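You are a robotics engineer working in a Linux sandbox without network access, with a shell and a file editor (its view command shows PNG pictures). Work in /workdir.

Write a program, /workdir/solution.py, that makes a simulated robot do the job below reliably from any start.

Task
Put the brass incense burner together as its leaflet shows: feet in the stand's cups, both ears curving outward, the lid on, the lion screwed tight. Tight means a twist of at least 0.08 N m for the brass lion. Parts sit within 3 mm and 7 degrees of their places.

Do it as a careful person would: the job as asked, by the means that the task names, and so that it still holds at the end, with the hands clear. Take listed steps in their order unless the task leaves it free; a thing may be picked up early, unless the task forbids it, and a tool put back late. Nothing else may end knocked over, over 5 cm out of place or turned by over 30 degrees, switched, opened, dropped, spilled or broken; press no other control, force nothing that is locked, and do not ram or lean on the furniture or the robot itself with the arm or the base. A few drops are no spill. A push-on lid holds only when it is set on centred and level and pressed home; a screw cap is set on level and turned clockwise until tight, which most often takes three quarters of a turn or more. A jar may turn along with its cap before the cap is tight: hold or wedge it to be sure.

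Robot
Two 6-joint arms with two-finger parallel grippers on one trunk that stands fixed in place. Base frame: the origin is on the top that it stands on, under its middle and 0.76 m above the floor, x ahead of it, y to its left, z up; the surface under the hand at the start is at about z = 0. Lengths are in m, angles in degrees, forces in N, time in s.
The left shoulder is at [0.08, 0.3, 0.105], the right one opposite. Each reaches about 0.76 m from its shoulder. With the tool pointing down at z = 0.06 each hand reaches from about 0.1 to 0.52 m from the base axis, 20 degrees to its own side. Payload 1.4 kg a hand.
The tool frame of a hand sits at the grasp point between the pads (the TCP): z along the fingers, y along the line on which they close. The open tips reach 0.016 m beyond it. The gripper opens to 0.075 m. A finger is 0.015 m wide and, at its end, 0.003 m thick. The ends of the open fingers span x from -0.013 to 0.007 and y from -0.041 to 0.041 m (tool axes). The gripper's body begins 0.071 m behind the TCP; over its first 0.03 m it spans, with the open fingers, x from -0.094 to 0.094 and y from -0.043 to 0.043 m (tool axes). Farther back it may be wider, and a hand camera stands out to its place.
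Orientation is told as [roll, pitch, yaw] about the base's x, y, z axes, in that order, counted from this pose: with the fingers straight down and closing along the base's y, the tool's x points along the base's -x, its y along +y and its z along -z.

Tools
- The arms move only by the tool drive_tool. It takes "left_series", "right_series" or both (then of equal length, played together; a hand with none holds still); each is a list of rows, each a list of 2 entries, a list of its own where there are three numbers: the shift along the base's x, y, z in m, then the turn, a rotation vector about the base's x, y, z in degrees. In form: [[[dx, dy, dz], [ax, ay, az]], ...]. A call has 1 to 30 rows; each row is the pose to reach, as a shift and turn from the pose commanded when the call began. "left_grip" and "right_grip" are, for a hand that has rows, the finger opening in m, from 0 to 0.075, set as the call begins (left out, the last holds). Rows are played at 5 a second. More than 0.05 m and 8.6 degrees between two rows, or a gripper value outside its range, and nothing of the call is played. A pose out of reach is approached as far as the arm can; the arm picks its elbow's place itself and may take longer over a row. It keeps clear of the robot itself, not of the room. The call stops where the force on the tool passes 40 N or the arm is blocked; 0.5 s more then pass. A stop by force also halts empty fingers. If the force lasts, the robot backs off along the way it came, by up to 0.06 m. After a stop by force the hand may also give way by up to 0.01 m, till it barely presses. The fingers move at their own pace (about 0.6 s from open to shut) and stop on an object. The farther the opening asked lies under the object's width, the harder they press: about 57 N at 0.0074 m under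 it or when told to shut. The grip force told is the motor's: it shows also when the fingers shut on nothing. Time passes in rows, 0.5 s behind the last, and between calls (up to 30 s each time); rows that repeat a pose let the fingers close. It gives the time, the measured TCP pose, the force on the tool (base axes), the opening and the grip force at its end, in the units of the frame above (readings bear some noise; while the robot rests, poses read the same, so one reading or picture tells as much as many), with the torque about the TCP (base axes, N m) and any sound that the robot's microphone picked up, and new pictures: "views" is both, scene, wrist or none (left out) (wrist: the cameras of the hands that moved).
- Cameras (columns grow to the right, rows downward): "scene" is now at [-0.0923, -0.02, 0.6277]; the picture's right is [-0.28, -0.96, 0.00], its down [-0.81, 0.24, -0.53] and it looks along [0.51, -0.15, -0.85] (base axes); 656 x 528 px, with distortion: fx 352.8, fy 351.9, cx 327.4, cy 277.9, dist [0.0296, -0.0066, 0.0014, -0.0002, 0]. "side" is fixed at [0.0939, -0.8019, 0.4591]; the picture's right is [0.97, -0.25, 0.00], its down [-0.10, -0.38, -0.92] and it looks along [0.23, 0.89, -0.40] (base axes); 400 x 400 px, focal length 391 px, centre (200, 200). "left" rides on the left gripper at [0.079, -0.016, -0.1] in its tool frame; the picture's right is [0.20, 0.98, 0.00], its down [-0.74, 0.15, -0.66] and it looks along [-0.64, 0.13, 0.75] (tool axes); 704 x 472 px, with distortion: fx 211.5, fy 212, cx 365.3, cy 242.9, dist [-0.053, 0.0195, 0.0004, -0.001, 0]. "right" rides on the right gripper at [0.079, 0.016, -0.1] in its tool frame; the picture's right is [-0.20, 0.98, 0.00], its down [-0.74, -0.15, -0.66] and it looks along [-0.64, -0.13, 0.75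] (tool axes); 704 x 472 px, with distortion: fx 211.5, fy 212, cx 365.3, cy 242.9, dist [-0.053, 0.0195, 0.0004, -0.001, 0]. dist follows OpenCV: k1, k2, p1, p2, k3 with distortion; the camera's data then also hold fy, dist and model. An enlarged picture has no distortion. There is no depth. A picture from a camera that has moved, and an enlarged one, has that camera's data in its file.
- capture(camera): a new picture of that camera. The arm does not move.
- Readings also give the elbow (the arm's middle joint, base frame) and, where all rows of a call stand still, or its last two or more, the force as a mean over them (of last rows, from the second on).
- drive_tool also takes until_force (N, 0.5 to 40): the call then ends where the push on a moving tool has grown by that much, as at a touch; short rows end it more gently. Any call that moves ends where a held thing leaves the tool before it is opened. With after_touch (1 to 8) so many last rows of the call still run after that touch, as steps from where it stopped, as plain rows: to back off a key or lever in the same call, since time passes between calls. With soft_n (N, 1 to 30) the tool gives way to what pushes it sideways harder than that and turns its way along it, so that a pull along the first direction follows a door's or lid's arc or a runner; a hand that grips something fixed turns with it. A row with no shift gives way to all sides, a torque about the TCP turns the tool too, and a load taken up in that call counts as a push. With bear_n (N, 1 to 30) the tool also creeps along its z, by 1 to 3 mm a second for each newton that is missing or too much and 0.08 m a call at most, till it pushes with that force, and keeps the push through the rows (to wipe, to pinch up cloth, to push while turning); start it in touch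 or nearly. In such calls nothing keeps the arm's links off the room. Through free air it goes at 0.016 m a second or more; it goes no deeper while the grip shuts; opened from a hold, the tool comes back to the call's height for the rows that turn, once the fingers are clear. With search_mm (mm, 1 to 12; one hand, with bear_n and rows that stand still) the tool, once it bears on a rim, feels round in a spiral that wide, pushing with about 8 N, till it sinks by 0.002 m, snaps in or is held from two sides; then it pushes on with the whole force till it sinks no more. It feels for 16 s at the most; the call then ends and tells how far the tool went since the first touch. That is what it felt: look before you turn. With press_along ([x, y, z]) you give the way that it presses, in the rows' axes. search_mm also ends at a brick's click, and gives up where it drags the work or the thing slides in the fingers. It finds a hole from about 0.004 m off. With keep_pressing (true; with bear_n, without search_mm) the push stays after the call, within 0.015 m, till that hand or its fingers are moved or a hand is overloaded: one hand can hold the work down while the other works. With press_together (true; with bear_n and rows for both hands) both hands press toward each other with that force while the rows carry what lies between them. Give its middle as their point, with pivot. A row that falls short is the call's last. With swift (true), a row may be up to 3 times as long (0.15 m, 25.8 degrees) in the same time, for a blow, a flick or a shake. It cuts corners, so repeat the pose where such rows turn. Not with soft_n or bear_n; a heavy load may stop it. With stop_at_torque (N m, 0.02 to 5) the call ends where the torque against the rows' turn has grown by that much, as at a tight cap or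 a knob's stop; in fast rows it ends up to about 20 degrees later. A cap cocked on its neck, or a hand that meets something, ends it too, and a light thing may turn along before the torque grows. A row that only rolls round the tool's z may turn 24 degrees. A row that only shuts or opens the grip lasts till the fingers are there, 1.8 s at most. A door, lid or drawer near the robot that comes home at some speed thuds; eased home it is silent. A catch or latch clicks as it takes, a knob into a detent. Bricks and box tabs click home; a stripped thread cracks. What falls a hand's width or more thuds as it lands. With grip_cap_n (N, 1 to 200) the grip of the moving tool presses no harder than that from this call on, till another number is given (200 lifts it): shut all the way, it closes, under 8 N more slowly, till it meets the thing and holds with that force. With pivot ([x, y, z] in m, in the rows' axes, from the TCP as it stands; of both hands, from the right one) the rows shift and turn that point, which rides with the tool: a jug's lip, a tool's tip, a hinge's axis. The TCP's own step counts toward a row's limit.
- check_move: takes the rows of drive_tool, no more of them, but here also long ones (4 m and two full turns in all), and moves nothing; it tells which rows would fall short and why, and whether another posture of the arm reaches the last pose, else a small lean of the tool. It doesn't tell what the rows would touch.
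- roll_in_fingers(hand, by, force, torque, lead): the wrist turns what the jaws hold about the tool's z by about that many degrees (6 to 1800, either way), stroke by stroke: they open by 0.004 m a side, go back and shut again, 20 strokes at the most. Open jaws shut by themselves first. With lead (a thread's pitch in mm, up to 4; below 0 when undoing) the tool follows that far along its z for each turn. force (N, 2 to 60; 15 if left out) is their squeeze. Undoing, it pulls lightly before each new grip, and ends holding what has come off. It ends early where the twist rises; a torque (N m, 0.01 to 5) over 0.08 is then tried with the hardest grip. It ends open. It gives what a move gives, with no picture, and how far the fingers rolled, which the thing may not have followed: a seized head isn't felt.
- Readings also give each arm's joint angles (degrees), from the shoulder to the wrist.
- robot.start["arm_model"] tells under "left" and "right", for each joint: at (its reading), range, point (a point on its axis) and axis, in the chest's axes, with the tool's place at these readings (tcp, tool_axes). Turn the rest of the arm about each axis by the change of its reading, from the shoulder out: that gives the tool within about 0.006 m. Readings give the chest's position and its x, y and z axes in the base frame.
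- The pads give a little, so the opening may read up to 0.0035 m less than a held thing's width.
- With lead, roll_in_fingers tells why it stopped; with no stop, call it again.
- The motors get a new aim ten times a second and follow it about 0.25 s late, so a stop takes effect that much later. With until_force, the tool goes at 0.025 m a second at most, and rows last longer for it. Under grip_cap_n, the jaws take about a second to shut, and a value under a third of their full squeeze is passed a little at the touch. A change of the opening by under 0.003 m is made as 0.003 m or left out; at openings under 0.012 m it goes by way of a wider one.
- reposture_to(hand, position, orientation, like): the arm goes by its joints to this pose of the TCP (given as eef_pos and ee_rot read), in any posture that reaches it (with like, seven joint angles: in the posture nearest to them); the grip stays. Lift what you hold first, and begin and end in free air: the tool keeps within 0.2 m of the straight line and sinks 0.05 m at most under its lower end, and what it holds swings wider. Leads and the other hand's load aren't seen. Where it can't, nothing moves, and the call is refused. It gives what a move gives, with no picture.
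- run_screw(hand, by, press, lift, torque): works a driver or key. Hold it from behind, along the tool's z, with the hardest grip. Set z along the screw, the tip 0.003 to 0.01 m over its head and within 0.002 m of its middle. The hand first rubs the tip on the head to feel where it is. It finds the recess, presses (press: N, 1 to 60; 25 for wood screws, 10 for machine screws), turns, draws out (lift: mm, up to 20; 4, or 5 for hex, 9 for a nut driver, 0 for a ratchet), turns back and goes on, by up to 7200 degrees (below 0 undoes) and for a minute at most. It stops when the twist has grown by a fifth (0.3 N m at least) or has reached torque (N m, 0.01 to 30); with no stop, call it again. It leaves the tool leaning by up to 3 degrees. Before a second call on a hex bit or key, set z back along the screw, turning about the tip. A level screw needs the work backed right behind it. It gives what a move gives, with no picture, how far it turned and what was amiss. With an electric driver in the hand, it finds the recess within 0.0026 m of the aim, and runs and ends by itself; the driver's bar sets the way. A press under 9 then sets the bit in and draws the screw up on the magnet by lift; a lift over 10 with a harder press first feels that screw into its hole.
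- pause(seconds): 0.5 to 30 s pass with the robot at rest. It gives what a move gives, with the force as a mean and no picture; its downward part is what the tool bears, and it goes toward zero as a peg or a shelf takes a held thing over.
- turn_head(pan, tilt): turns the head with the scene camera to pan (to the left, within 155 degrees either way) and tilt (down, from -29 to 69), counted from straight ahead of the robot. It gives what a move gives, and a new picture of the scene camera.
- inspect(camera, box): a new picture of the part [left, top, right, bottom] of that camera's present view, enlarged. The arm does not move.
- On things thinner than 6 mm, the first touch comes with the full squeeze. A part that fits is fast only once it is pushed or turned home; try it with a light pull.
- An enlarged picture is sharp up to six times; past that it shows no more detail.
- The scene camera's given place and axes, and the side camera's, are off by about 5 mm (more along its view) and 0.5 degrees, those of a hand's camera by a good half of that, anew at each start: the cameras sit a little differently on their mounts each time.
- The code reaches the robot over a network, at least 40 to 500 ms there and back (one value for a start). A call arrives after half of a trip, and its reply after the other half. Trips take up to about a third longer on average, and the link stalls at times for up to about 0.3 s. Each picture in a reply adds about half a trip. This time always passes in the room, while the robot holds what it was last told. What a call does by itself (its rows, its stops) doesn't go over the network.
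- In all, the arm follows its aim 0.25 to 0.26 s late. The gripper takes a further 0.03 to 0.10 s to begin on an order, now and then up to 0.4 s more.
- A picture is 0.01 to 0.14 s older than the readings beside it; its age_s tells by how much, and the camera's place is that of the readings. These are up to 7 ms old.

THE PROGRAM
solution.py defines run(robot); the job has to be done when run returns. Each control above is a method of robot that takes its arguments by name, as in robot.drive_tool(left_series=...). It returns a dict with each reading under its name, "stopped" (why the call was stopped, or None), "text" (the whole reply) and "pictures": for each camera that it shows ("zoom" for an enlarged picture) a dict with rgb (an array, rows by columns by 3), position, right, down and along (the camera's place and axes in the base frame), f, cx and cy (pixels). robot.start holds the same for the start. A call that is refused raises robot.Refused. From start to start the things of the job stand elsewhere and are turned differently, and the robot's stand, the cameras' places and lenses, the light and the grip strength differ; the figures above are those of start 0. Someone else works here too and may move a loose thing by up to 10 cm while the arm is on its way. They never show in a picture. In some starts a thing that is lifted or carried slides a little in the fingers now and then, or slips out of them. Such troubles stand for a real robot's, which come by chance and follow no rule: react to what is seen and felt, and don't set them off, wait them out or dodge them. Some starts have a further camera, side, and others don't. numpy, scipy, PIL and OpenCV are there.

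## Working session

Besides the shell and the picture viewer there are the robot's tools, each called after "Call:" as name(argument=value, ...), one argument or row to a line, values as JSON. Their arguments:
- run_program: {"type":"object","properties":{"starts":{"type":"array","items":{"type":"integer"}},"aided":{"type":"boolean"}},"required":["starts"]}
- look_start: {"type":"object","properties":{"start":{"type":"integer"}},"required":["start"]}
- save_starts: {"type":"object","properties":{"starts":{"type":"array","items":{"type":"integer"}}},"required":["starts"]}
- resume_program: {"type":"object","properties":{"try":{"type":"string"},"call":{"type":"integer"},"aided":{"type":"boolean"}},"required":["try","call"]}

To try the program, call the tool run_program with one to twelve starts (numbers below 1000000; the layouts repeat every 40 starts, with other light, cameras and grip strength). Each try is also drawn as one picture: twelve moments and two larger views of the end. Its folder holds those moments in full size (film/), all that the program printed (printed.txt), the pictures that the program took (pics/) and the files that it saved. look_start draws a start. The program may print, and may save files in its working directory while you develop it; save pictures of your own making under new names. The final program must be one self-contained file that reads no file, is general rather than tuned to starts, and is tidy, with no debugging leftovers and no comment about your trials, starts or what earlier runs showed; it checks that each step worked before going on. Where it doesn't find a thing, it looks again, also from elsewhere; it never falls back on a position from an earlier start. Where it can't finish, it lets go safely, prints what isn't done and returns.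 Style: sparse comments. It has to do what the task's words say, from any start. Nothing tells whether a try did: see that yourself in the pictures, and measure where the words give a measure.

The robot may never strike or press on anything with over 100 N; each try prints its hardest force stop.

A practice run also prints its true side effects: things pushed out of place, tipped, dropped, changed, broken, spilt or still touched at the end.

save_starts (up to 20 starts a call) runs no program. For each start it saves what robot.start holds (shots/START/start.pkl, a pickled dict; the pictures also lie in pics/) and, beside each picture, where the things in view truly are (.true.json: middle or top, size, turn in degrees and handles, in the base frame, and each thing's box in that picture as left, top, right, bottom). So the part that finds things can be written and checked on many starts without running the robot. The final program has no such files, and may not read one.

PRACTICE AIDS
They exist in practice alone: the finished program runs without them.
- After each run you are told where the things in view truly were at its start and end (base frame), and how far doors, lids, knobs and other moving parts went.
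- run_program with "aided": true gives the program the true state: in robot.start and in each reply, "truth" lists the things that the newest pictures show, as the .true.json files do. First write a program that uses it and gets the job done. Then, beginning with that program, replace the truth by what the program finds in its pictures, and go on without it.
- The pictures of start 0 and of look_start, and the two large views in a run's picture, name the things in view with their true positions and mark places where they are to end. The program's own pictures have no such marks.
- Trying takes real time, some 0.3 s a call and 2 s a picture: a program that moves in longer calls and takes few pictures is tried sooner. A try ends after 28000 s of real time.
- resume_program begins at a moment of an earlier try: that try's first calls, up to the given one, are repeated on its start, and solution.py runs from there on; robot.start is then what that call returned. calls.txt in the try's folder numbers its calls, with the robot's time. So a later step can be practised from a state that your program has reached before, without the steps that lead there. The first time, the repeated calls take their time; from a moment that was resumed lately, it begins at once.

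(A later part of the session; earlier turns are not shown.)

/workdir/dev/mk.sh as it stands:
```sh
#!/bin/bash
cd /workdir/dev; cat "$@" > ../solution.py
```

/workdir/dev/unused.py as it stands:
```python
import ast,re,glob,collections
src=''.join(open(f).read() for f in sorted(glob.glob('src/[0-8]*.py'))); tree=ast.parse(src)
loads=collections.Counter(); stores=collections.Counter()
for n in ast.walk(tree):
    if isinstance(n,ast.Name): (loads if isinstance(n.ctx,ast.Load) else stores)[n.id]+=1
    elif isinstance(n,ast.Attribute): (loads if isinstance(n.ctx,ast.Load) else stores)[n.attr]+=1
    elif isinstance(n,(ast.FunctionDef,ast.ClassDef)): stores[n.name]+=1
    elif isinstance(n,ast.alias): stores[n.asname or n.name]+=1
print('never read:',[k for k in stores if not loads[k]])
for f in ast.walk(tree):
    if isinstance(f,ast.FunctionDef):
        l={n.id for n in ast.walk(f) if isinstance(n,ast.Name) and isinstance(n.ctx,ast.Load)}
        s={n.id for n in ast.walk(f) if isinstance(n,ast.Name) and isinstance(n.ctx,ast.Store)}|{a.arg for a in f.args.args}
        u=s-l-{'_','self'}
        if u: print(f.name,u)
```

Call:
run_program(
  starts=[223,23,5,12,31,38],
  aided=true,
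)

```text
start 223: the program ran to its end; ended at 472 s after 241 calls; force stops 0; side effects: none; picture: runs/059_start223/film.png
truly, at the start (base frame, m): burner stand middle [0.216, 0.079, 0.017], turned 140.0 degrees; burner bowl middle [0.382, -0.088, 0.052], turned -42.0 degrees; burner lid middle [0.262, 0.221, 0.025], turned -85.0 degrees; burner ear middle [0.47, 0.033, 0.053], turned 34.0 degrees; burner ear middle [0.509, -0.025, 0.053], turned 34.0 degrees; brass lion middle [0.289, 0.003, 0.023], turned -35.0 degrees; burner leaflet middle [0.487, 0.218, 0.133], turned -45.0 degrees; wooden ear block middle [0.477, -0.004, 0.014], turned -56.0 degrees; sweets box leaflet middle [0.602, 0.432, 0.133], turned 135.0 degrees; dining chair middle [0.491, -0.207, -0.342], turned -132.0 degrees
truly, at the end (base frame, m): burner stand middle [0.216, 0.079, 0.017], turned 140.0 degrees; burner bowl middle [0.215, 0.08, 0.078], turned -99.0 degrees; burner lid middle [0.262, 0.221, 0.025], turned -85.0 degrees; burner ear middle [0.204, 0.008, 0.128], turned -99.0 degrees; burner ear middle [0.227, 0.151, 0.128], turned 81.0 degrees; brass lion middle [0.263, -0.234, 0.023], turned -59.0 degrees; burner leaflet middle [0.487, 0.218, 0.133], turned -45.0 degrees
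The burner is assembled.

start 23: the program ran to its end; ended at 435 s after 243 calls; force stops 0; side effects: none; picture: runs/059_start23/film.png
truly, at the start (base frame, m): burner stand middle [0.216, 0.079, 0.017], turned 140.0 degrees; burner bowl middle [0.382, -0.088, 0.052], turned -42.0 degrees; burner lid middle [0.262, 0.221, 0.025], turned -85.0 degrees; burner ear middle [0.47, 0.033, 0.053], turned 34.0 degrees; burner ear middle [0.509, -0.025, 0.053], turned 34.0 degrees; brass lion middle [0.289, 0.003, 0.023], turned -35.0 degrees; burner leaflet middle [0.487, 0.218, 0.133], turned -45.0 degrees; wooden ear block middle [0.477, -0.004, 0.014], turned -56.0 degrees; sweets box leaflet middle [0.602, 0.432, 0.133], turned 135.0 degrees; dining chair middle [0.491, -0.207, -0.342], turned -132.0 degrees
truly, at the end (base frame, m): burner stand middle [0.216, 0.079, 0.017], turned 140.0 degrees; burner bowl middle [0.216, 0.08, 0.078], turned -99.0 degrees; burner lid middle [0.262, 0.221, 0.025], turned -85.0 degrees; burner ear middle [0.205, 0.008, 0.128], turned -99.0 degrees; burner ear middle [0.228, 0.151, 0.128], turned 81.0 degrees; brass lion middle [0.257, -0.103, 0.023], turned -23.0 degrees; burner leaflet middle [0.487, 0.218, 0.133], turned -45.0 degrees
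The burner is assembled.

start 5: the program ran to its end; ended at 578 s after 241 calls; force stops 0; side effects: none; picture: runs/059_start5/film.png
truly, at the start (base frame, m): burner stand middle [0.318, 0.063, 0.017], turned -39.0 degrees; burner bowl middle [0.389, -0.155, 0.052], turned -40.0 degrees; burner lid middle [0.201, 0.117, 0.025], turned 44.0 degrees; burner ear middle [0.197, -0.071, 0.012], turned -40.0 degrees; burner ear middle [0.501, -0.064, 0.053], turned 56.0 degrees; brass lion middle [0.274, -0.042, 0.01], turned 74.0 degrees; burner leaflet middle [0.528, 0.188, 0.133], turned -46.0 degrees; wooden ear block middle [0.463, -0.057, 0.014], turned -34.0 degrees; sweets box leaflet middle [0.637, 0.397, 0.133], turned 135.0 degrees; dining chair middle [0.526, -0.242, -0.342], turned -132.0 degrees
truly, at the end (base frame, m): burner stand middle [0.318, 0.063, 0.017], turned -39.0 degrees; burner bowl middle [0.318, 0.064, 0.078], turned -159.0 degrees; burner lid middle [0.201, 0.117, 0.025], turned 44.0 degrees; burner ear middle [0.251, 0.038, 0.128], turned -159.0 degrees; burner ear middle [0.386, 0.089, 0.128], turned 21.0 degrees; brass lion middle [0.323, -0.211, 0.01], turned 69.0 degrees; burner leaflet middle [0.528, 0.188, 0.133], turned -46.0 degrees
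The burner is assembled.

start 12: the program ran to its end; ended at 461 s after 225 calls; force stops 0; side effects: none; picture: runs/059_start12/film.png
truly, at the start (base frame, m): burner stand middle [0.297, 0.071, 0.017], turned -45.0 degrees; burner bowl middle [0.385, -0.076, 0.052], turned -57.0 degrees; burner lid middle [0.226, 0.229, 0.025], turned -53.0 degrees; burner ear middle [0.25, -0.022, 0.012], turned -137.0 degrees; burner ear middle [0.499, -0.007, 0.053], turned 40.0 degrees; brass lion middle [0.149, 0.134, 0.01], turned 165.0 degrees; burner leaflet middle [0.487, 0.218, 0.133], turned -45.0 degrees; wooden ear block middle [0.465, 0.01, 0.014], turned -50.0 degrees; sweets box leaflet middle [0.602, 0.432, 0.133], turned 135.0 degrees; dining chair middle [0.491, -0.207, -0.342], turned -132.0 degrees
truly, at the end (base frame, m): burner stand middle [0.297, 0.071, 0.017], turned -45.0 degrees; burner bowl middle [0.297, 0.07, 0.078], turned 75.0 degrees; burner lid middle [0.226, 0.229, 0.025], turned -53.0 degrees; burner ear middle [0.278, 0.0, 0.128], turned -105.0 degrees; burner ear middle [0.315, 0.14, 0.128], turned 75.0 degrees; brass lion middle [0.149, 0.134, 0.01], turned 165.0 degrees; burner leaflet middle [0.487, 0.218, 0.133], turned -45.0 degrees
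The burner is assembled.

start 31: the program ran to its end; ended at 610 s after 275 calls; force stops 0; side effects: none; picture: runs/059_start31/film.png
truly, at the start (base frame, m): burner stand middle [0.293, 0.016, 0.017], turned -48.0 degrees; burner bowl middle [0.281, -0.187, 0.052], turned -65.0 degrees; burner lid middle [0.306, 0.186, 0.025], turned -48.0 degrees; burner ear middle [0.17, 0.006, 0.012], turned -160.0 degrees; burner ear middle [0.505, -0.064, 0.053], turned 14.0 degrees; brass lion middle [0.203, 0.142, 0.01], turned 117.0 degrees; burner leaflet middle [0.522, 0.183, 0.133], turned -45.0 degrees; wooden ear block middle [0.482, -0.034, 0.014], turned -76.0 degrees; sweets box leaflet middle [0.637, 0.397, 0.133], turned 135.0 degrees; dining chair middle [0.526, -0.242, -0.342], turned -132.0 degrees
truly, at the end (base frame, m): burner stand middle [0.293, 0.016, 0.017], turned -48.0 degrees; burner bowl middle [0.293, 0.015, 0.078], turned -47.0 degrees; burner lid middle [0.306, 0.186, 0.025], turned -48.0 degrees; burner ear middle [0.244, 0.069, 0.128], turned 133.0 degrees; burner ear middle [0.342, -0.038, 0.128], turned -47.0 degrees; brass lion middle [0.203, 0.142, 0.01], turned 117.0 degrees
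The burner is assembled.

start 38: the program ran to its end; ended at 493 s after 230 calls; force stops 0; side effects: none; picture: runs/059_start38/film.png
truly, at the start (base frame, m): burner stand middle [0.297, 0.0, 0.017], turned -45.0 degrees; burner bowl middle [0.403, -0.174, 0.052], turned -31.0 degrees; burner lid middle [0.25, 0.165, 0.025], turned -38.0 degrees; burner ear middle [0.183, -0.096, 0.012], turned 149.0 degrees; burner ear middle [0.505, -0.063, 0.053], turned 47.0 degrees; brass lion middle [0.167, 0.065, 0.01], turned 1.0 degrees; wooden ear block middle [0.469, -0.05, 0.014], turned -43.0 degrees; burner leaflet middle [0.487, 0.148, 0.133], turned -45.0 degrees; sweets box leaflet middle [0.602, 0.362, 0.133], turned 135.0 degrees; dining chair middle [0.491, -0.277, -0.342], turned -132.0 degrees
truly, at the end (base frame, m): burner stand middle [0.297, 0.0, 0.017], turned -45.0 degrees; burner bowl middle [0.298, 0.0, 0.078], turned 75.0 degrees; burner lid middle [0.249, 0.162, 0.025], turned -39.0 degrees; burner ear middle [0.279, -0.07, 0.128], turned -105.0 degrees; burner ear middle [0.317, 0.07, 0.128], turned 75.0 degrees; brass lion middle [0.167, 0.065, 0.01], turned 1.0 degrees
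The burner is assembled.
```

```bash
cd /workdir/dev; cp final_c.py ../solution.py; for d in ../runs/059_*; do echo == $d; grep -E -A4 "draw_out" $d/log.txt | cut -c1-190; grep -E "TROUBLE|MOVE|CRASH|CLINGS" $d/log.txt | cut -c1-150; done
```

```text
== ../runs/059_start12
 211 draw_out right
 233 find_load right
 233 TROUBLE the block is not where it was expected @ look<look<draw_out<g<g
 233  look 15 r FAIL x30 block:0.10/0.31 ear:0.59/0.69 hand [0. 0. 0. 0. 0. 0.] subj [0. 0. 0. 0.] hold [0. 0. 0. 0. 0. 0.] 1.8s
 268  look 16 r ok x1 block:0.73/0.62 ear:0.69/0.81 hand [-1.3  1.3 -0.   0.2 -0.2  0.2] subj [ 1.6 -0.1  0.   0. ] hold [-0.8 -1.1  2.2  0.8 -2.2 -0.3] 0.2s
 268   CLINGS False 0.77/0.64@23 0.16/0.12@-1 0.09/0.28@12
 268    truth block [467.  10.  14.] (-50.0, 0)
  58 MOVE bowl 0.4 r w58 z98 t36>36 2s
 115 MOVE bowl 0.1 r w58 z98 t35>36 0s
 188 MOVE ear 0.0 r w30 z57 t50>52 2s
 233 TROUBLE the block is not where it was expected @ look<look<draw_out<g<g
 268   CLINGS False 0.77/0.64@23 0.16/0.12@-1 0.09/0.28@12
 272 MOVE ear 0.0 r w30 z57 t53>52 0s
 331 MOVE ear 6.2 r w11 z8 t-31>-54 PASS@[ 39 -12  19] 2s
 361 MOVE ear 6.0 r w11 z8 t-31>-54 PASS@[ 39 -12  19] 0s
 408 MOVE ear 1.3 l w30 z57 t74>-36 0s
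== ../runs/059_start223
 293 draw_out left
 306  look 20 l ok x1 block:0.61/0.72 ear:0.71/0.85 hand [ 0.   0.6  1.8 -0.1 -0.1 -0. ] subj [ 3.9 -3.  -0.  -0.5] hold [ 1.2  1.2 -0.5  0.8  0.4  1.4] 0.2s
 306   CLINGS False 0.62/0.80@27 0.13/0.24@6 0.21/0.30@17
 306    truth block [481.  -8.  14.] (-56.0, 0)
 310  look 21 l ok x1 ear:0.72/0.85 hand [-0.9  1.2 -1.   0.1  0.4 -0. ] subj [-3.5  0.9  5.3 -0.2] hold [ 0.2 -0.1 -0.2  0.3 -0.3  0.2] 0.1s
--
 400 draw_out right
 415  look 30 r ok x1 block:0.53/0.67 ear:0.69/0.85 hand [ 0.2  0.4 -0.6 -0.4  0.2  0.1] subj [-0.8 -0.7  0.  -0.9] hold [ 1.   0.7 -1.4 -0.6  0.3  0.8] 0.3s
 415   CLINGS False 0.55/0.71@25 0.16/0.15@12 0.17/0.28@18
 415    truth block [480.  -8.  14.] (-57.0, 0)
 419  look 31 r ok x1 ear:0.73/0.83 hand [0.1 0.6 0.9 0.  0.2 0.1] subj [-0.9  0.3 18.7  0. ] hold [ 0.3 -0.1 -0.4  0.2 -0.2 -0. ] 0.2s
  58 MOVE lion 7.3 r w23 z11 t28>28 DOWN [ 28. -17.] 9s
 114 MOVE lion 0.0 r w23 z11 t27>15 DOWN [ 26. -23.] 14s
 164 MOVE bowl 0.2 l w58 z98 t28>28 1s
 204 MOVE bowl 0.1 l w58 z98 t27>28 0s
 264 MOVE ear 1.3 l w30 z57 t50>52 1s
 306   CLINGS False 0.62/0.80@27 0.13/0.24@6 0.21/0.30@17
 310 MOVE ear 0.3 l w30 z57 t51>52 0s
 379 MOVE ear 0.1 r w30 z57 t34>36 1s
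 415   CLINGS False 0.55/0.71@25 0.16/0.15@12 0.17/0.28@18
 419 MOVE ear 0.0 r w30 z57 t43>44 0s
== ../runs/059_start23
 251 draw_out left
 265 find_load left
 265 TROUBLE the block is not where it was expected @ look<look<draw_out<g<g
 265  look 19 l FAIL x30 block:0.15/0.32 ear:0.66/0.75 hand [0. 0. 0. 0. 0. 0.] subj [0. 0. 0. 0.] hold [0. 0. 0. 0. 0. 0.] 1.9s
 289  look 20 l ok x1 block:0.63/0.65 ear:0.74/0.72 hand [-0.4 -1.1  0.7  0.  -0.5 -0.2] subj [-2.3 -0.7 -0.2  0.7] hold [ 0.5 -1.  -3.2 -0.6  2.5 -2.3] 0.2s
 289   CLINGS False 0.67/0.75@24 0.10/0.10@1 0.18/0.14@8
 289    truth block [474.  -5.  14.] (-55.0, 0)
--
 371 draw_out right
 385  look 28 r ok x1 block:0.59/0.62 ear:0.79/0.85 hand [-0.7  0.8 -0.1 -0.2  0.1 -0. ] subj [ 0.5  0.3 -0.1  0.3] hold [-1.3 -0.8 -1.1  0.4 -0.1 -0.3] 0.2s
 385   CLINGS False 0.66/0.62@26 0.15/0.14@9 0.21/0.28@18
 385    truth block [475.  -5.  14.] (-55.0, 0)
 388  look 29 r ok x1 ear:0.80/0.82 hand [-0.2  0.8  0.9 -0.   0.3  0.1] subj [ 0.7  0.5 17.2  0.1] hold [ 0.2 -0.  -0.3  0.1 -0.1  0. ] 0.1s
  52 MOVE lion 7.2 r w23 z11 t20>20 DOWN [ 26. -11.] 10s
 104 MOVE lion 7.1 r w23 z11 t18>20 DOWN [ 26. -11.] 8s
 141 MOVE bowl 0.2 l w58 z98 t28>28 2s
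 177 MOVE bowl 0.1 l w58 z98 t26>28 0s
 222 MOVE ear 1.1 l w30 z57 t50>52 2s
 265 TROUBLE the block is not where it was expected @ look<look<draw_out<g<g
 289   CLINGS False 0.67/0.75@24 0.10/0.10@1 0.18/0.14@8
 292 MOVE ear 0.4 l w30 z58 t57>60 0s
 348 MOVE ear 0.1 r w30 z57 t34>36 2s
 385   CLINGS False 0.66/0.62@26 0.15/0.14@9 0.21/0.28@18
 388 MOVE ear 0.0 r w30 z57 t35>36 0s
== ../runs/059_start31
 320 draw_out left
 332  look 21 l ok x1 block:0.72/0.71 ear:0.61/0.64 hand [-0.3 -0.3  2.5 -0.2 -0.7  0. ] subj [-2.3 -0.5 -0.2  0.3] hold [ 2.7  1.2 -0.6 -1.2  0.5 -0.1] 0.2s
 332   CLINGS False 0.45/0.76@27 0.16/0.17@0 0.17/0.26@14
 332    truth block [480. -34.  14.] (-76.0, 0)
 337  look 22 l ok x1 ear:0.66/0.76 hand [ 0.1  1.4  0.2  0.1  0.3 -0.2] subj [-5.   6.9  4.   1.7] hold [-0.  -0.4 -1.8 -1.6  1.7 -0.9] 0.1s
  63 MOVE ear 9.2 l w11 z26 t24>25 DOWN [ 15. -13.] 2s
 123 MOVE ear 13.4 l w11 z26 t25>25 DOWN [14. -7.] 4s
 163 MOVE bowl 0.0 l w58 z98 t44>44 5s
 212 MOVE bowl 0.0 l w58 z98 t43>44 0s
 277 MOVE ear 0.3 l w30 z58 t57>60 3s
 332   CLINGS False 0.45/0.76@27 0.16/0.17@0 0.17/0.26@14
 337 MOVE ear 0.0 l w30 z58 t65>68 0s
 393 MOVE ear 3.2 r w11 z25 t7>92 5s
 429 MOVE ear 12.0 r w11 z25 t7>7 DOWN [ 34. -21.] 2s
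 473 MOVE ear 4.9 r w11 z8 t31>50 PASS@[30  0 19] 5s
 507 MOVE ear 4.9 r w11 z8 t30>50 PASS@[30  0 19] 0s
 550 MOVE ear 0.1 l w30 z57 t76>28 0s
== ../runs/059_start38
 363 draw_out right
 383 find_load right
 383 TROUBLE the block is not where it was expected @ look<look<draw_out<g<g
 383  look 27 r FAIL x30 block:0.21/0.31 ear:0.72/0.73 hand [0. 0. 0. 0. 0. 0.] subj [0. 0. 0. 0.] hold [0. 0. 0. 0. 0. 0.] 2.2s
 423  look 28 r ok x1 block:0.59/0.62 ear:0.81/0.77 hand [ 0.4  0.2  0.3  0.3 -0.5 -0.3] subj [-3.3 -5.7 -0.2 -0.3] hold [ 0.7 -2.9 -5.9  1.2  4.7 -2.6] 0.3s
 423   CLINGS False 0.48/0.68@28 0.08/0.11@2 0.13/0.31@13
 423    truth block [466. -56.  14.] (-43.0, 0)
  59 MOVE bowl 0.1 r w58 z98 t36>36 5s
 110 MOVE bowl 0.1 r w58 z98 t35>36 0s
 174 MOVE ear 9.5 l w11 z9 t10>-46 PASS@[30  0 19] 7s
 222 MOVE ear 8.5 l w11 z9 t8>-46 PASS@[30  0 19] 0s
 270 MOVE ear 1.7 r w30 z58 t-46>60 0s
 335 MOVE ear 0.1 r w30 z57 t34>36 6s
 383 TROUBLE the block is not where it was expected @ look<look<draw_out<g<g
 423   CLINGS False 0.48/0.68@28 0.08/0.11@2 0.13/0.31@13
 427 MOVE ear 0.8 r w30 z57 t30>36 0s
== ../runs/059_start5
 339 draw_out right
 359 find_load right
 359 TROUBLE the block is not where it was expected @ look<look<draw_out<g<g
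 359  look 19 r FAIL x30 block:0.27/0.27 ear:0.70/0.73 hand [0. 0. 0. 0. 0. 0.] subj [0. 0. 0. 0.] hold [0. 0. 0. 0. 0. 0.] 2.1s
 398  look 20 r ok x1 block:0.66/0.56 ear:0.72/0.81 hand [-0.3  1.4 -0.3  0.2 -0.   0. ] subj [-1.9 -0.2 -0.   0.3] hold [ 0.4 -1.6 -1.7  1.2  1.1 -0.7] 0.2s
 398   CLINGS False 0.53/0.62@22 0.18/0.22@5 0.12/0.24@7
 398    truth block [462. -57.  14.] (-33.0, 0)
  62 MOVE bowl 6.9 l w58 z98 t-36>-36 5s
 131 MOVE bowl 4.2 l w58 z98 t-37>-36 0s
 227 MOVE lion 6.3 r w23 z4 t-6>-4 DOWN [ 26. -25.] 16s
 276 MOVE lion 7.6 r w23 z4 t6>4 DOWN [ 34. -23.] 9s
 315 MOVE ear 0.1 r w30 z57 t50>52 1s
 359 TROUBLE the block is not where it was expected @ look<look<draw_out<g<g
 398   CLINGS False 0.53/0.62@22 0.18/0.22@5 0.12/0.24@7
 403 MOVE ear 0.0 r w30 z57 t50>52 0s
 462 MOVE ear 2.6 r w11 z53 t17>-74 1s
 494 MOVE ear 3.3 r w11 z53 t17>-74 0s
```

```bash
cd /workdir/dev; ./mk.sh src/[0-8]*.py; python3 unused.py; awk 'length>120' ../solution.py; cp ../solution.py final_d.py; diff final_c.py final_d.py; grep -nE "truth|pickle|open\(|\.save\(" ../solution.py; python3 -c "import ast;ast.parse(open('/workdir/solution.py').read())"
```

```text
never read: ['_']
326c326
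<     return Shape([box(0, 0, 0, 12, 70, 35)] + [box(x, 0, 11.9, 28, 16.5, 16.5) for x in (-35, 35)],
---
>     return Shape([box(0, 0, 0, 12, 70, 35)] + [box(x, 0, 11.9, 28, 18.3, 17.2) for x in (-35, 35)],
2123a2124,2131
>     def clings(self, views, ear, socket):
>         """Tells whether the block has come up with an ear. socket is the pose that the ear had in the block."""
>         blockers = [*(p for p in self.placed() if p is not self.block), *self.screens()]
>         poses = [self.block.T, *(shifted(ear.T @ inv(socket), -out * EZ) for out in (0, 0.008))]
>         twins = [Body(T, self.block.shape, doubt(3, 3, 4, 4)) for T in poses]
>         best = max(twins, key=lambda twin: sum(fit(views, [twin], [twin], blockers, (7, 4, 2, 1.2)).values()))
>         return (inv(best.T) @ ear.T - socket)[2, 3] < 0.014
> 
2126c2134
<         upright = pose(ear.T[:3, 3], rot(EZ * yaw_of(ear.T)))
---
>         upright, lying = pose(ear.T[:3, 3], rot(EZ * yaw_of(ear.T))), self.block.T
2135,2136c2143,2144
<                 self.look(arm, block, grip=doubt(1.5, 1.5, 3, 3))
<                 if offset(ear.T, upright)[2] > 0.016:
---
>                 views = self.look(arm, block, grip=doubt(1.5, 1.5, 3, 3))
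>                 if offset(ear.T, upright)[2] > 0.016 and not (block and self.clings(views, ear, inv(lying) @ upright)):
2137a2146
>             self.block.T = lying
2356:    def swing_open(self, sweep, end):
2371:        self.swing_open(sweep, sweep.low)
2401:            before = self.swing_open(sweep, sweep.low + room)
```

Call:
run_program(
  starts=[263,225,226,227,229,237,240,241,242,243,244,245],
)

```text
start 263: the program ran to its end; ended at 1398 s after 746 calls; force stops 0; side effects: none; picture: runs/060_start263/film.png
truly, at the start (base frame, m): burner stand middle [0.216, 0.079, 0.017], turned 140.0 degrees; burner bowl middle [0.382, -0.088, 0.052], turned -42.0 degrees; burner lid middle [0.262, 0.221, 0.025], turned -85.0 degrees; burner ear middle [0.47, 0.033, 0.053], turned 34.0 degrees; burner ear middle [0.509, -0.025, 0.053], turned 34.0 degrees; brass lion middle [0.289, 0.003, 0.023], turned -35.0 degrees; burner leaflet middle [0.487, 0.218, 0.133], turned -45.0 degrees; wooden ear block middle [0.477, -0.004, 0.014], turned -56.0 degrees; sweets box leaflet middle [0.602, 0.432, 0.133], turned 135.0 degrees; dining chair middle [0.491, -0.207, -0.342], turned -132.0 degrees
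truly, at the end (base frame, m): burner stand middle [0.216, 0.079, 0.017], turned 140.0 degrees; burner bowl middle [0.215, 0.08, 0.078], turned -100.0 degrees; burner lid middle [0.215, 0.08, 0.148], turned 157.0 degrees; burner ear middle [0.203, 0.008, 0.128], turned -100.0 degrees; burner ear middle [0.228, 0.151, 0.128], turned 80.0 degrees; brass lion middle [0.216, 0.078, 0.189], turned -155.0 degrees; burner leaflet middle [0.487, 0.218, 0.133], turned -45.0 degrees
Trying again: the ear has been moved
Trying again: the lion is not where it was expected
Trying again: stopped in row 6 (left hand): the held thing left the tool; the commanded pose is now the measured one
Trying again: the fingers missed the lion
Trying again: the fingers missed the lion
Trying again: the fingers missed the lion
Trying again: the fingers missed the lion
Trying again: the fingers missed the lion
The burner is assembled.

start 225: the program ran to its end; ended at 1052 s after 555 calls; force stops 0; side effects: none; picture: runs/060_start225/film.png
truly, at the start (base frame, m): burner stand middle [0.328, 0.047, 0.017], turned -48.0 degrees; burner bowl middle [0.405, -0.126, 0.052], turned -15.0 degrees; burner lid middle [0.267, 0.184, 0.025], turned 148.0 degrees; burner ear middle [0.223, -0.036, 0.012], turned 147.0 degrees; burner ear middle [0.564, -0.072, 0.053], turned 39.0 degrees; brass lion middle [0.185, -0.125, 0.01], turned -21.0 degrees; burner leaflet middle [0.522, 0.183, 0.133], turned -45.0 degrees; wooden ear block middle [0.53, -0.055, 0.014], turned -51.0 degrees; sweets box leaflet middle [0.637, 0.397, 0.133], turned 135.0 degrees; dining chair middle [0.526, -0.242, -0.342], turned -132.0 degrees
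truly, at the end (base frame, m): burner stand middle [0.328, 0.047, 0.017], turned -48.0 degrees; burner bowl middle [0.329, 0.047, 0.078], turned 72.0 degrees; burner lid middle [0.33, 0.048, 0.148], turned 41.0 degrees; burner ear middle [0.307, -0.022, 0.128], turned -108.0 degrees; burner ear middle [0.351, 0.117, 0.128], turned 72.0 degrees; brass lion middle [0.328, 0.047, 0.189], turned 93.0 degrees
The burner is assembled.

start 226: the program ran to its end; ended at 1212 s after 618 calls; force stops 0; side effects: none; picture: runs/060_start226/film.png
truly, at the start (base frame, m): burner stand middle [0.332, 0.035, 0.017], turned -45.0 degrees; burner bowl middle [0.261, -0.154, 0.052], turned -39.0 degrees; burner lid middle [0.273, 0.173, 0.025], turned -94.0 degrees; burner ear middle [0.379, 0.139, 0.02], turned -158.0 degrees; burner ear middle [0.475, -0.16, 0.053], turned 22.0 degrees; brass lion middle [0.227, -0.024, 0.01], turned 60.0 degrees; wooden ear block middle [0.448, -0.133, 0.014], turned -68.0 degrees; burner leaflet middle [0.523, 0.183, 0.133], turned -45.0 degrees; sweets box leaflet middle [0.637, 0.397, 0.133], turned 135.0 degrees; dining chair middle [0.526, -0.242, -0.342], turned -132.0 degrees
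truly, at the end (base frame, m): burner stand middle [0.332, 0.035, 0.017], turned -45.0 degrees; burner bowl middle [0.333, 0.035, 0.078], turned 74.0 degrees; burner lid middle [0.331, 0.035, 0.148], turned 126.0 degrees; burner ear middle [0.312, -0.035, 0.128], turned -106.0 degrees; burner ear middle [0.352, 0.105, 0.128], turned 74.0 degrees; brass lion middle [0.33, 0.035, 0.189], turned 99.0 degrees
The burner is assembled.

start 227: the program ran to its end; ended at 1368 s after 716 calls; force stops 0; side effects: none; picture: runs/060_start227/film.png
truly, at the start (base frame, m): burner stand middle [0.342, 0.075, 0.017], turned -51.0 degrees; burner bowl middle [0.45, -0.154, 0.052], turned -27.0 degrees; burner lid middle [0.233, 0.16, 0.025], turned -150.0 degrees; burner ear middle [0.493, 0.0, 0.053], turned 55.0 degrees; burner ear middle [0.55, -0.04, 0.053], turned 55.0 degrees; brass lion middle [0.248, -0.061, 0.01], turned -130.0 degrees; burner leaflet middle [0.522, 0.183, 0.133], turned -45.0 degrees; wooden ear block middle [0.513, -0.032, 0.014], turned -35.0 degrees; sweets box leaflet middle [0.637, 0.397, 0.133], turned 135.0 degrees; dining chair middle [0.526, -0.242, -0.342], turned -132.0 degrees
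truly, at the end (base frame, m): burner stand middle [0.342, 0.075, 0.017], turned -51.0 degrees; burner bowl middle [0.343, 0.075, 0.078], turned 68.0 degrees; burner lid middle [0.343, 0.076, 0.148], turned 45.0 degrees; burner ear middle [0.316, 0.008, 0.128], turned -112.0 degrees; burner ear middle [0.37, 0.142, 0.128], turned 68.0 degrees; brass lion middle [0.341, 0.075, 0.189], turned 96.0 degrees
Trying again: stopped in row 11 (right hand): the held thing left the tool; the commanded pose is now the measured one
Trying again: stopped in row 13 (left hand): the held thing left the tool; the commanded pose is now the measured one
The burner is assembled.

start 229: the program ran to its end; ended at 1365 s after 713 calls; force stops 0; side effects: none; picture: runs/060_start229/film.png
truly, at the start (base frame, m): burner stand middle [0.28, 0.032, 0.017], turned 137.0 degrees; burner bowl middle [0.312, -0.189, 0.052], turned -65.0 degrees; burner lid middle [0.305, 0.172, 0.025], turned -46.0 degrees; burner ear middle [0.34, 0.127, 0.012], turned 62.0 degrees; burner ear middle [0.487, -0.116, 0.053], turned 43.0 degrees; brass lion middle [0.213, -0.072, 0.01], turned 146.0 degrees; burner leaflet middle [0.524, 0.185, 0.133], turned -45.0 degrees; wooden ear block middle [0.452, -0.101, 0.014], turned -47.0 degrees; sweets box leaflet middle [0.637, 0.397, 0.133], turned 135.0 degrees; dining chair middle [0.526, -0.242, -0.342], turned -132.0 degrees
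truly, at the end (base frame, m): burner stand middle [0.28, 0.032, 0.017], turned 137.0 degrees; burner bowl middle [0.28, 0.032, 0.078], turned -104.0 degrees; burner lid middle [0.28, 0.031, 0.148], turned -119.0 degrees; burner ear middle [0.263, -0.038, 0.128], turned -104.0 degrees; burner ear middle [0.298, 0.102, 0.128], turned 76.0 degrees; brass lion middle [0.28, 0.03, 0.189], turned -164.0 degrees
The burner is assembled.

start 237: the program ran to its end; ended at 1178 s after 593 calls; force stops 0; side effects: none; picture: runs/060_start237/film.png
truly, at the start (base frame, m): burner stand middle [0.173, -0.013, 0.017], turned 149.0 degrees; burner bowl middle [0.375, -0.171, 0.052], turned -20.0 degrees; burner lid middle [0.327, 0.049, 0.025], turned -27.0 degrees; burner ear middle [0.502, -0.021, 0.053], turned 16.0 degrees; burner ear middle [0.521, -0.088, 0.053], turned 16.0 degrees; brass lion middle [0.262, 0.134, 0.01], turned 34.0 degrees; burner leaflet middle [0.523, 0.184, 0.133], turned -45.0 degrees; wooden ear block middle [0.497, -0.058, 0.014], turned -74.0 degrees; sweets box leaflet middle [0.637, 0.397, 0.133], turned 135.0 degrees; dining chair middle [0.526, -0.242, -0.342], turned -132.0 degrees
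truly, at the end (base frame, m): burner stand middle [0.173, -0.013, 0.017], turned 149.0 degrees; burner bowl middle [0.172, -0.014, 0.078], turned -91.0 degrees; burner lid middle [0.173, -0.013, 0.148], turned 152.0 degrees; burner ear middle [0.171, -0.086, 0.128], turned -91.0 degrees; burner ear middle [0.174, 0.058, 0.128], turned 89.0 degrees; brass lion middle [0.175, -0.013, 0.189], turned -64.0 degrees
Trying again: the bowl is not where it was expected
The burner is assembled.

start 240: the program ran to its end; ended at 1099 s after 598 calls; force stops 0; side effects: none; picture: runs/060_start240/film.png
truly, at the start (base frame, m): burner stand middle [0.237, -0.033, 0.017], turned -98.0 degrees; burner bowl middle [0.298, -0.244, 0.052], turned -94.0 degrees; burner lid middle [0.405, 0.001, 0.025], turned -173.0 degrees; burner ear middle [0.428, -0.234, 0.053], turned 8.0 degrees; burner ear middle [0.337, -0.095, 0.012], turned 66.0 degrees; brass lion middle [0.462, -0.104, 0.01], turned 56.0 degrees; wooden ear block middle [0.418, -0.27, 0.014], turned -82.0 degrees; burner leaflet middle [0.599, -0.14, 0.133], turned -90.0 degrees; dining chair middle [0.301, -0.443, -0.342], turned -177.0 degrees
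truly, at the end (base frame, m): burner stand middle [0.237, -0.033, 0.017], turned -98.0 degrees; burner bowl middle [0.237, -0.033, 0.078], turned -100.0 degrees; burner lid middle [0.238, -0.033, 0.148], turned 43.0 degrees; burner ear middle [0.249, 0.038, 0.128], turned 80.0 degrees; burner ear middle [0.225, -0.104, 0.128], turned -100.0 degrees; brass lion middle [0.238, -0.035, 0.189], turned 166.0 degrees; wooden ear block middle [0.418, -0.27, 0.014], turned -82.0 degrees; fish sauce bottle cap middle [-0.05, 0.12, 0.264], turned 110.0 degrees; fish sauce bottle middle [-0.05, 0.12, 0.134], turned 110.0 degrees
The burner is assembled.

start 241: the program ran to its end; ended at 1008 s after 528 calls; force stops 0; side effects: none; picture: runs/060_start241/film.png
truly, at the start (base frame, m): burner stand middle [0.336, 0.043, 0.017], turned -47.0 degrees; burner bowl middle [0.44, -0.146, 0.052], turned -68.0 degrees; burner lid middle [0.218, 0.097, 0.025], turned -53.0 degrees; burner ear middle [0.159, -0.017, 0.012], turned -179.0 degrees; burner ear middle [0.54, -0.027, 0.053], turned 51.0 degrees; brass lion middle [0.217, -0.025, 0.01], turned 12.0 degrees; burner leaflet middle [0.526, 0.187, 0.133], turned -46.0 degrees; wooden ear block middle [0.504, -0.016, 0.014], turned -39.0 degrees; sweets box leaflet middle [0.637, 0.397, 0.133], turned 135.0 degrees; dining chair middle [0.526, -0.242, -0.342], turned -132.0 degrees
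truly, at the end (base frame, m): burner stand middle [0.336, 0.043, 0.017], turned -47.0 degrees; burner bowl middle [0.337, 0.043, 0.078], turned 73.0 degrees; burner lid middle [0.337, 0.043, 0.148], turned 172.0 degrees; burner ear middle [0.315, -0.026, 0.128], turned -107.0 degrees; burner ear middle [0.358, 0.112, 0.128], turned 73.0 degrees; brass lion middle [0.335, 0.043, 0.189], turned 93.0 degrees
Trying again: the bowl is not where it was expected
The burner is assembled.

start 242: the program ran to its end; ended at 1185 s after 518 calls; force stops 0; side effects: none; picture: runs/060_start242/film.png
truly, at the start (base frame, m): burner stand middle [0.31, -0.11, 0.017], turned -90.0 degrees; burner bowl middle [0.147, -0.183, 0.052], turned -92.0 degrees; burner lid middle [0.39, 0.0, 0.025], turned -90.0 degrees; burner ear middle [0.326, 0.076, 0.012], turned 11.0 degrees; burner ear middle [0.293, -0.335, 0.053], turned -9.0 degrees; brass lion middle [0.217, 0.018, 0.01], turned -130.0 degrees; wooden ear block middle [0.284, -0.298, 0.014], turned -99.0 degrees; burner leaflet middle [0.549, -0.14, 0.133], turned -90.0 degrees
truly, at the end (base frame, m): burner stand middle [0.31, -0.11, 0.017], turned -90.0 degrees; burner bowl middle [0.31, -0.11, 0.078], turned 29.0 degrees; burner lid middle [0.31, -0.109, 0.148], turned 164.0 degrees; burner ear middle [0.247, -0.145, 0.128], turned -151.0 degrees; burner ear middle [0.374, -0.074, 0.128], turned 29.0 degrees; brass lion middle [0.309, -0.108, 0.189], turned 34.0 degrees; wooden ear block middle [0.284, -0.297, 0.014], turned -99.0 degrees; fish sauce bottle cap middle [-0.1, 0.12, 0.264], turned 110.0 degrees
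The burner is assembled.

start 243: the program ran to its end; ended at 1351 s after 599 calls; force stops 0; side effects: none; picture: runs/060_start243/film.png
truly, at the start (base frame, m): burner stand middle [0.345, -0.006, 0.017], turned -36.0 degrees; burner bowl middle [0.414, -0.193, 0.052], turned -58.0 degrees; burner lid middle [0.234, 0.071, 0.025], turned 38.0 degrees; burner ear middle [0.487, -0.08, 0.053], turned 52.0 degrees; burner ear middle [0.542, -0.123, 0.053], turned 52.0 degrees; brass lion middle [0.155, -0.051, 0.01], turned 165.0 degrees; wooden ear block middle [0.506, -0.113, 0.014], turned -38.0 degrees; burner leaflet middle [0.527, 0.111, 0.133], turned -46.0 degrees; sweets box leaflet middle [0.637, 0.326, 0.133], turned 135.0 degrees; dining chair middle [0.526, -0.313, -0.342], turned -132.0 degrees
truly, at the end (base frame, m): burner stand middle [0.345, -0.006, 0.017], turned -36.0 degrees; burner bowl middle [0.345, -0.006, 0.078], turned 83.0 degrees; burner lid middle [0.345, -0.005, 0.148], turned -62.0 degrees; burner ear middle [0.336, -0.078, 0.128], turned -97.0 degrees; burner ear middle [0.354, 0.066, 0.128], turned 83.0 degrees; brass lion middle [0.343, -0.005, 0.189], turned 89.0 degrees; fish sauce bottle cap middle [-0.12, -0.163, 0.264], turned 155.0 degrees; fish sauce bottle middle [-0.12, -0.163, 0.134], turned 155.0 degrees
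The burner is assembled.

start 244: the program ran to its end; ended at 669 s after 186 calls; force stops 0; side effects: burner lion is still touched; picture: runs/060_start244/film.png
truly, at the start (base frame, m): burner stand middle [0.332, -0.035, 0.017], turned -45.0 degrees; burner bowl middle [0.391, -0.238, 0.052], turned -20.0 degrees; burner lid middle [0.246, 0.066, 0.025], turned 166.0 degrees; burner ear middle [0.206, -0.061, 0.012], turned -33.0 degrees; burner ear middle [0.565, -0.147, 0.053], turned 38.0 degrees; brass lion middle [0.383, 0.055, 0.01], turned 94.0 degrees; wooden ear block middle [0.532, -0.129, 0.014], turned -52.0 degrees; burner leaflet middle [0.522, 0.112, 0.133], turned -45.0 degrees; sweets box leaflet middle [0.637, 0.326, 0.133], turned 135.0 degrees; dining chair middle [0.526, -0.313, -0.342], turned -132.0 degrees
truly, at the end (base frame, m): burner stand middle [0.332, -0.035, 0.017], turned -45.0 degrees; burner bowl middle [0.391, -0.238, 0.052], turned -20.0 degrees; burner lid middle [0.246, 0.066, 0.025], turned 166.0 degrees; burner ear middle [0.206, -0.061, 0.012], turned -33.0 degrees; burner ear middle [0.565, -0.147, 0.053], turned 38.0 degrees; brass lion middle [0.236, -0.241, 0.147], turned 121.0 degrees; wooden ear block middle [0.532, -0.129, 0.014], turned -52.0 degrees; fish sauce bottle middle [-0.12, -0.163, 0.134], turned 155.0 degrees; fish sauce bottle cap middle [-0.12, -0.163, 0.264], turned 155.0 degrees; burner leaflet middle [0.522, 0.112, 0.133], turned -45.0 degrees
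Trying again: there is no room for the right arm
Trying again: there is no room for the right arm
Trying again: there is no room for the right arm
Trying again: there is no room for the right arm
Trying again: there is no room for the right arm
Trying again: there is no room for the right arm
Trying again: there is no room for the right arm
Trying again: there is no room for the right arm
Trying again: there is no room for the right arm
Trying again: there is no room for the right arm
Trying again: there is no room for the right arm
Trying again: there is no room for the right arm
Trying again: there is no room for the right arm
Trying again: there is no room for the right arm
Trying again: there is no room for the right arm
Trying again: there is no room for the right arm
Trying again: there is no room for the right arm
Trying again: there is no room for the right arm
Trying again: there is no room for the right arm
Trying again: there is no room for the right arm
Cannot let go yet: there is no room for the right arm
Cannot let go yet: there is no room for the right arm
Cannot let go yet: there is no room for the right arm
Not done: the bowl is not in its place; the ear is not in its place; the ear is not in its place; the lid is not in its place; the lion is not in its place; the lion is not screwed tight

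start 245: the program ran to its end; ended at 1305 s after 645 calls; force stops 0; side effects: none; picture: runs/060_start245/film.png
truly, at the start (base frame, m): burner stand middle [0.318, 0.063, 0.017], turned -39.0 degrees; burner bowl middle [0.389, -0.155, 0.052], turned -40.0 degrees; burner lid middle [0.201, 0.117, 0.025], turned 44.0 degrees; burner ear middle [0.197, -0.071, 0.012], turned -40.0 degrees; burner ear middle [0.501, -0.064, 0.053], turned 56.0 degrees; brass lion middle [0.274, -0.042, 0.01], turned 74.0 degrees; burner leaflet middle [0.528, 0.189, 0.133], turned -47.0 degrees; wooden ear block middle [0.463, -0.057, 0.014], turned -34.0 degrees; sweets box leaflet middle [0.637, 0.397, 0.133], turned 135.0 degrees; dining chair middle [0.526, -0.242, -0.342], turned -132.0 degrees
truly, at the end (base frame, m): burner stand middle [0.318, 0.063, 0.017], turned -39.0 degrees; burner bowl middle [0.318, 0.063, 0.078], turned 79.0 degrees; burner lid middle [0.318, 0.064, 0.148], turned -82.0 degrees; burner ear middle [0.331, 0.134, 0.128], turned 79.0 degrees; burner ear middle [0.304, -0.008, 0.128], turned -101.0 degrees; brass lion middle [0.316, 0.064, 0.189], turned 94.0 degrees; burner leaflet middle [0.528, 0.189, 0.133], turned -47.0 degrees
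Trying again: stopped in row 10 (left hand): the held thing left the tool; the commanded pose is now the measured one
Trying again: stopped in row 8 (right hand): the held thing left the tool; the commanded pose is now the measured one
The burner is assembled.
```

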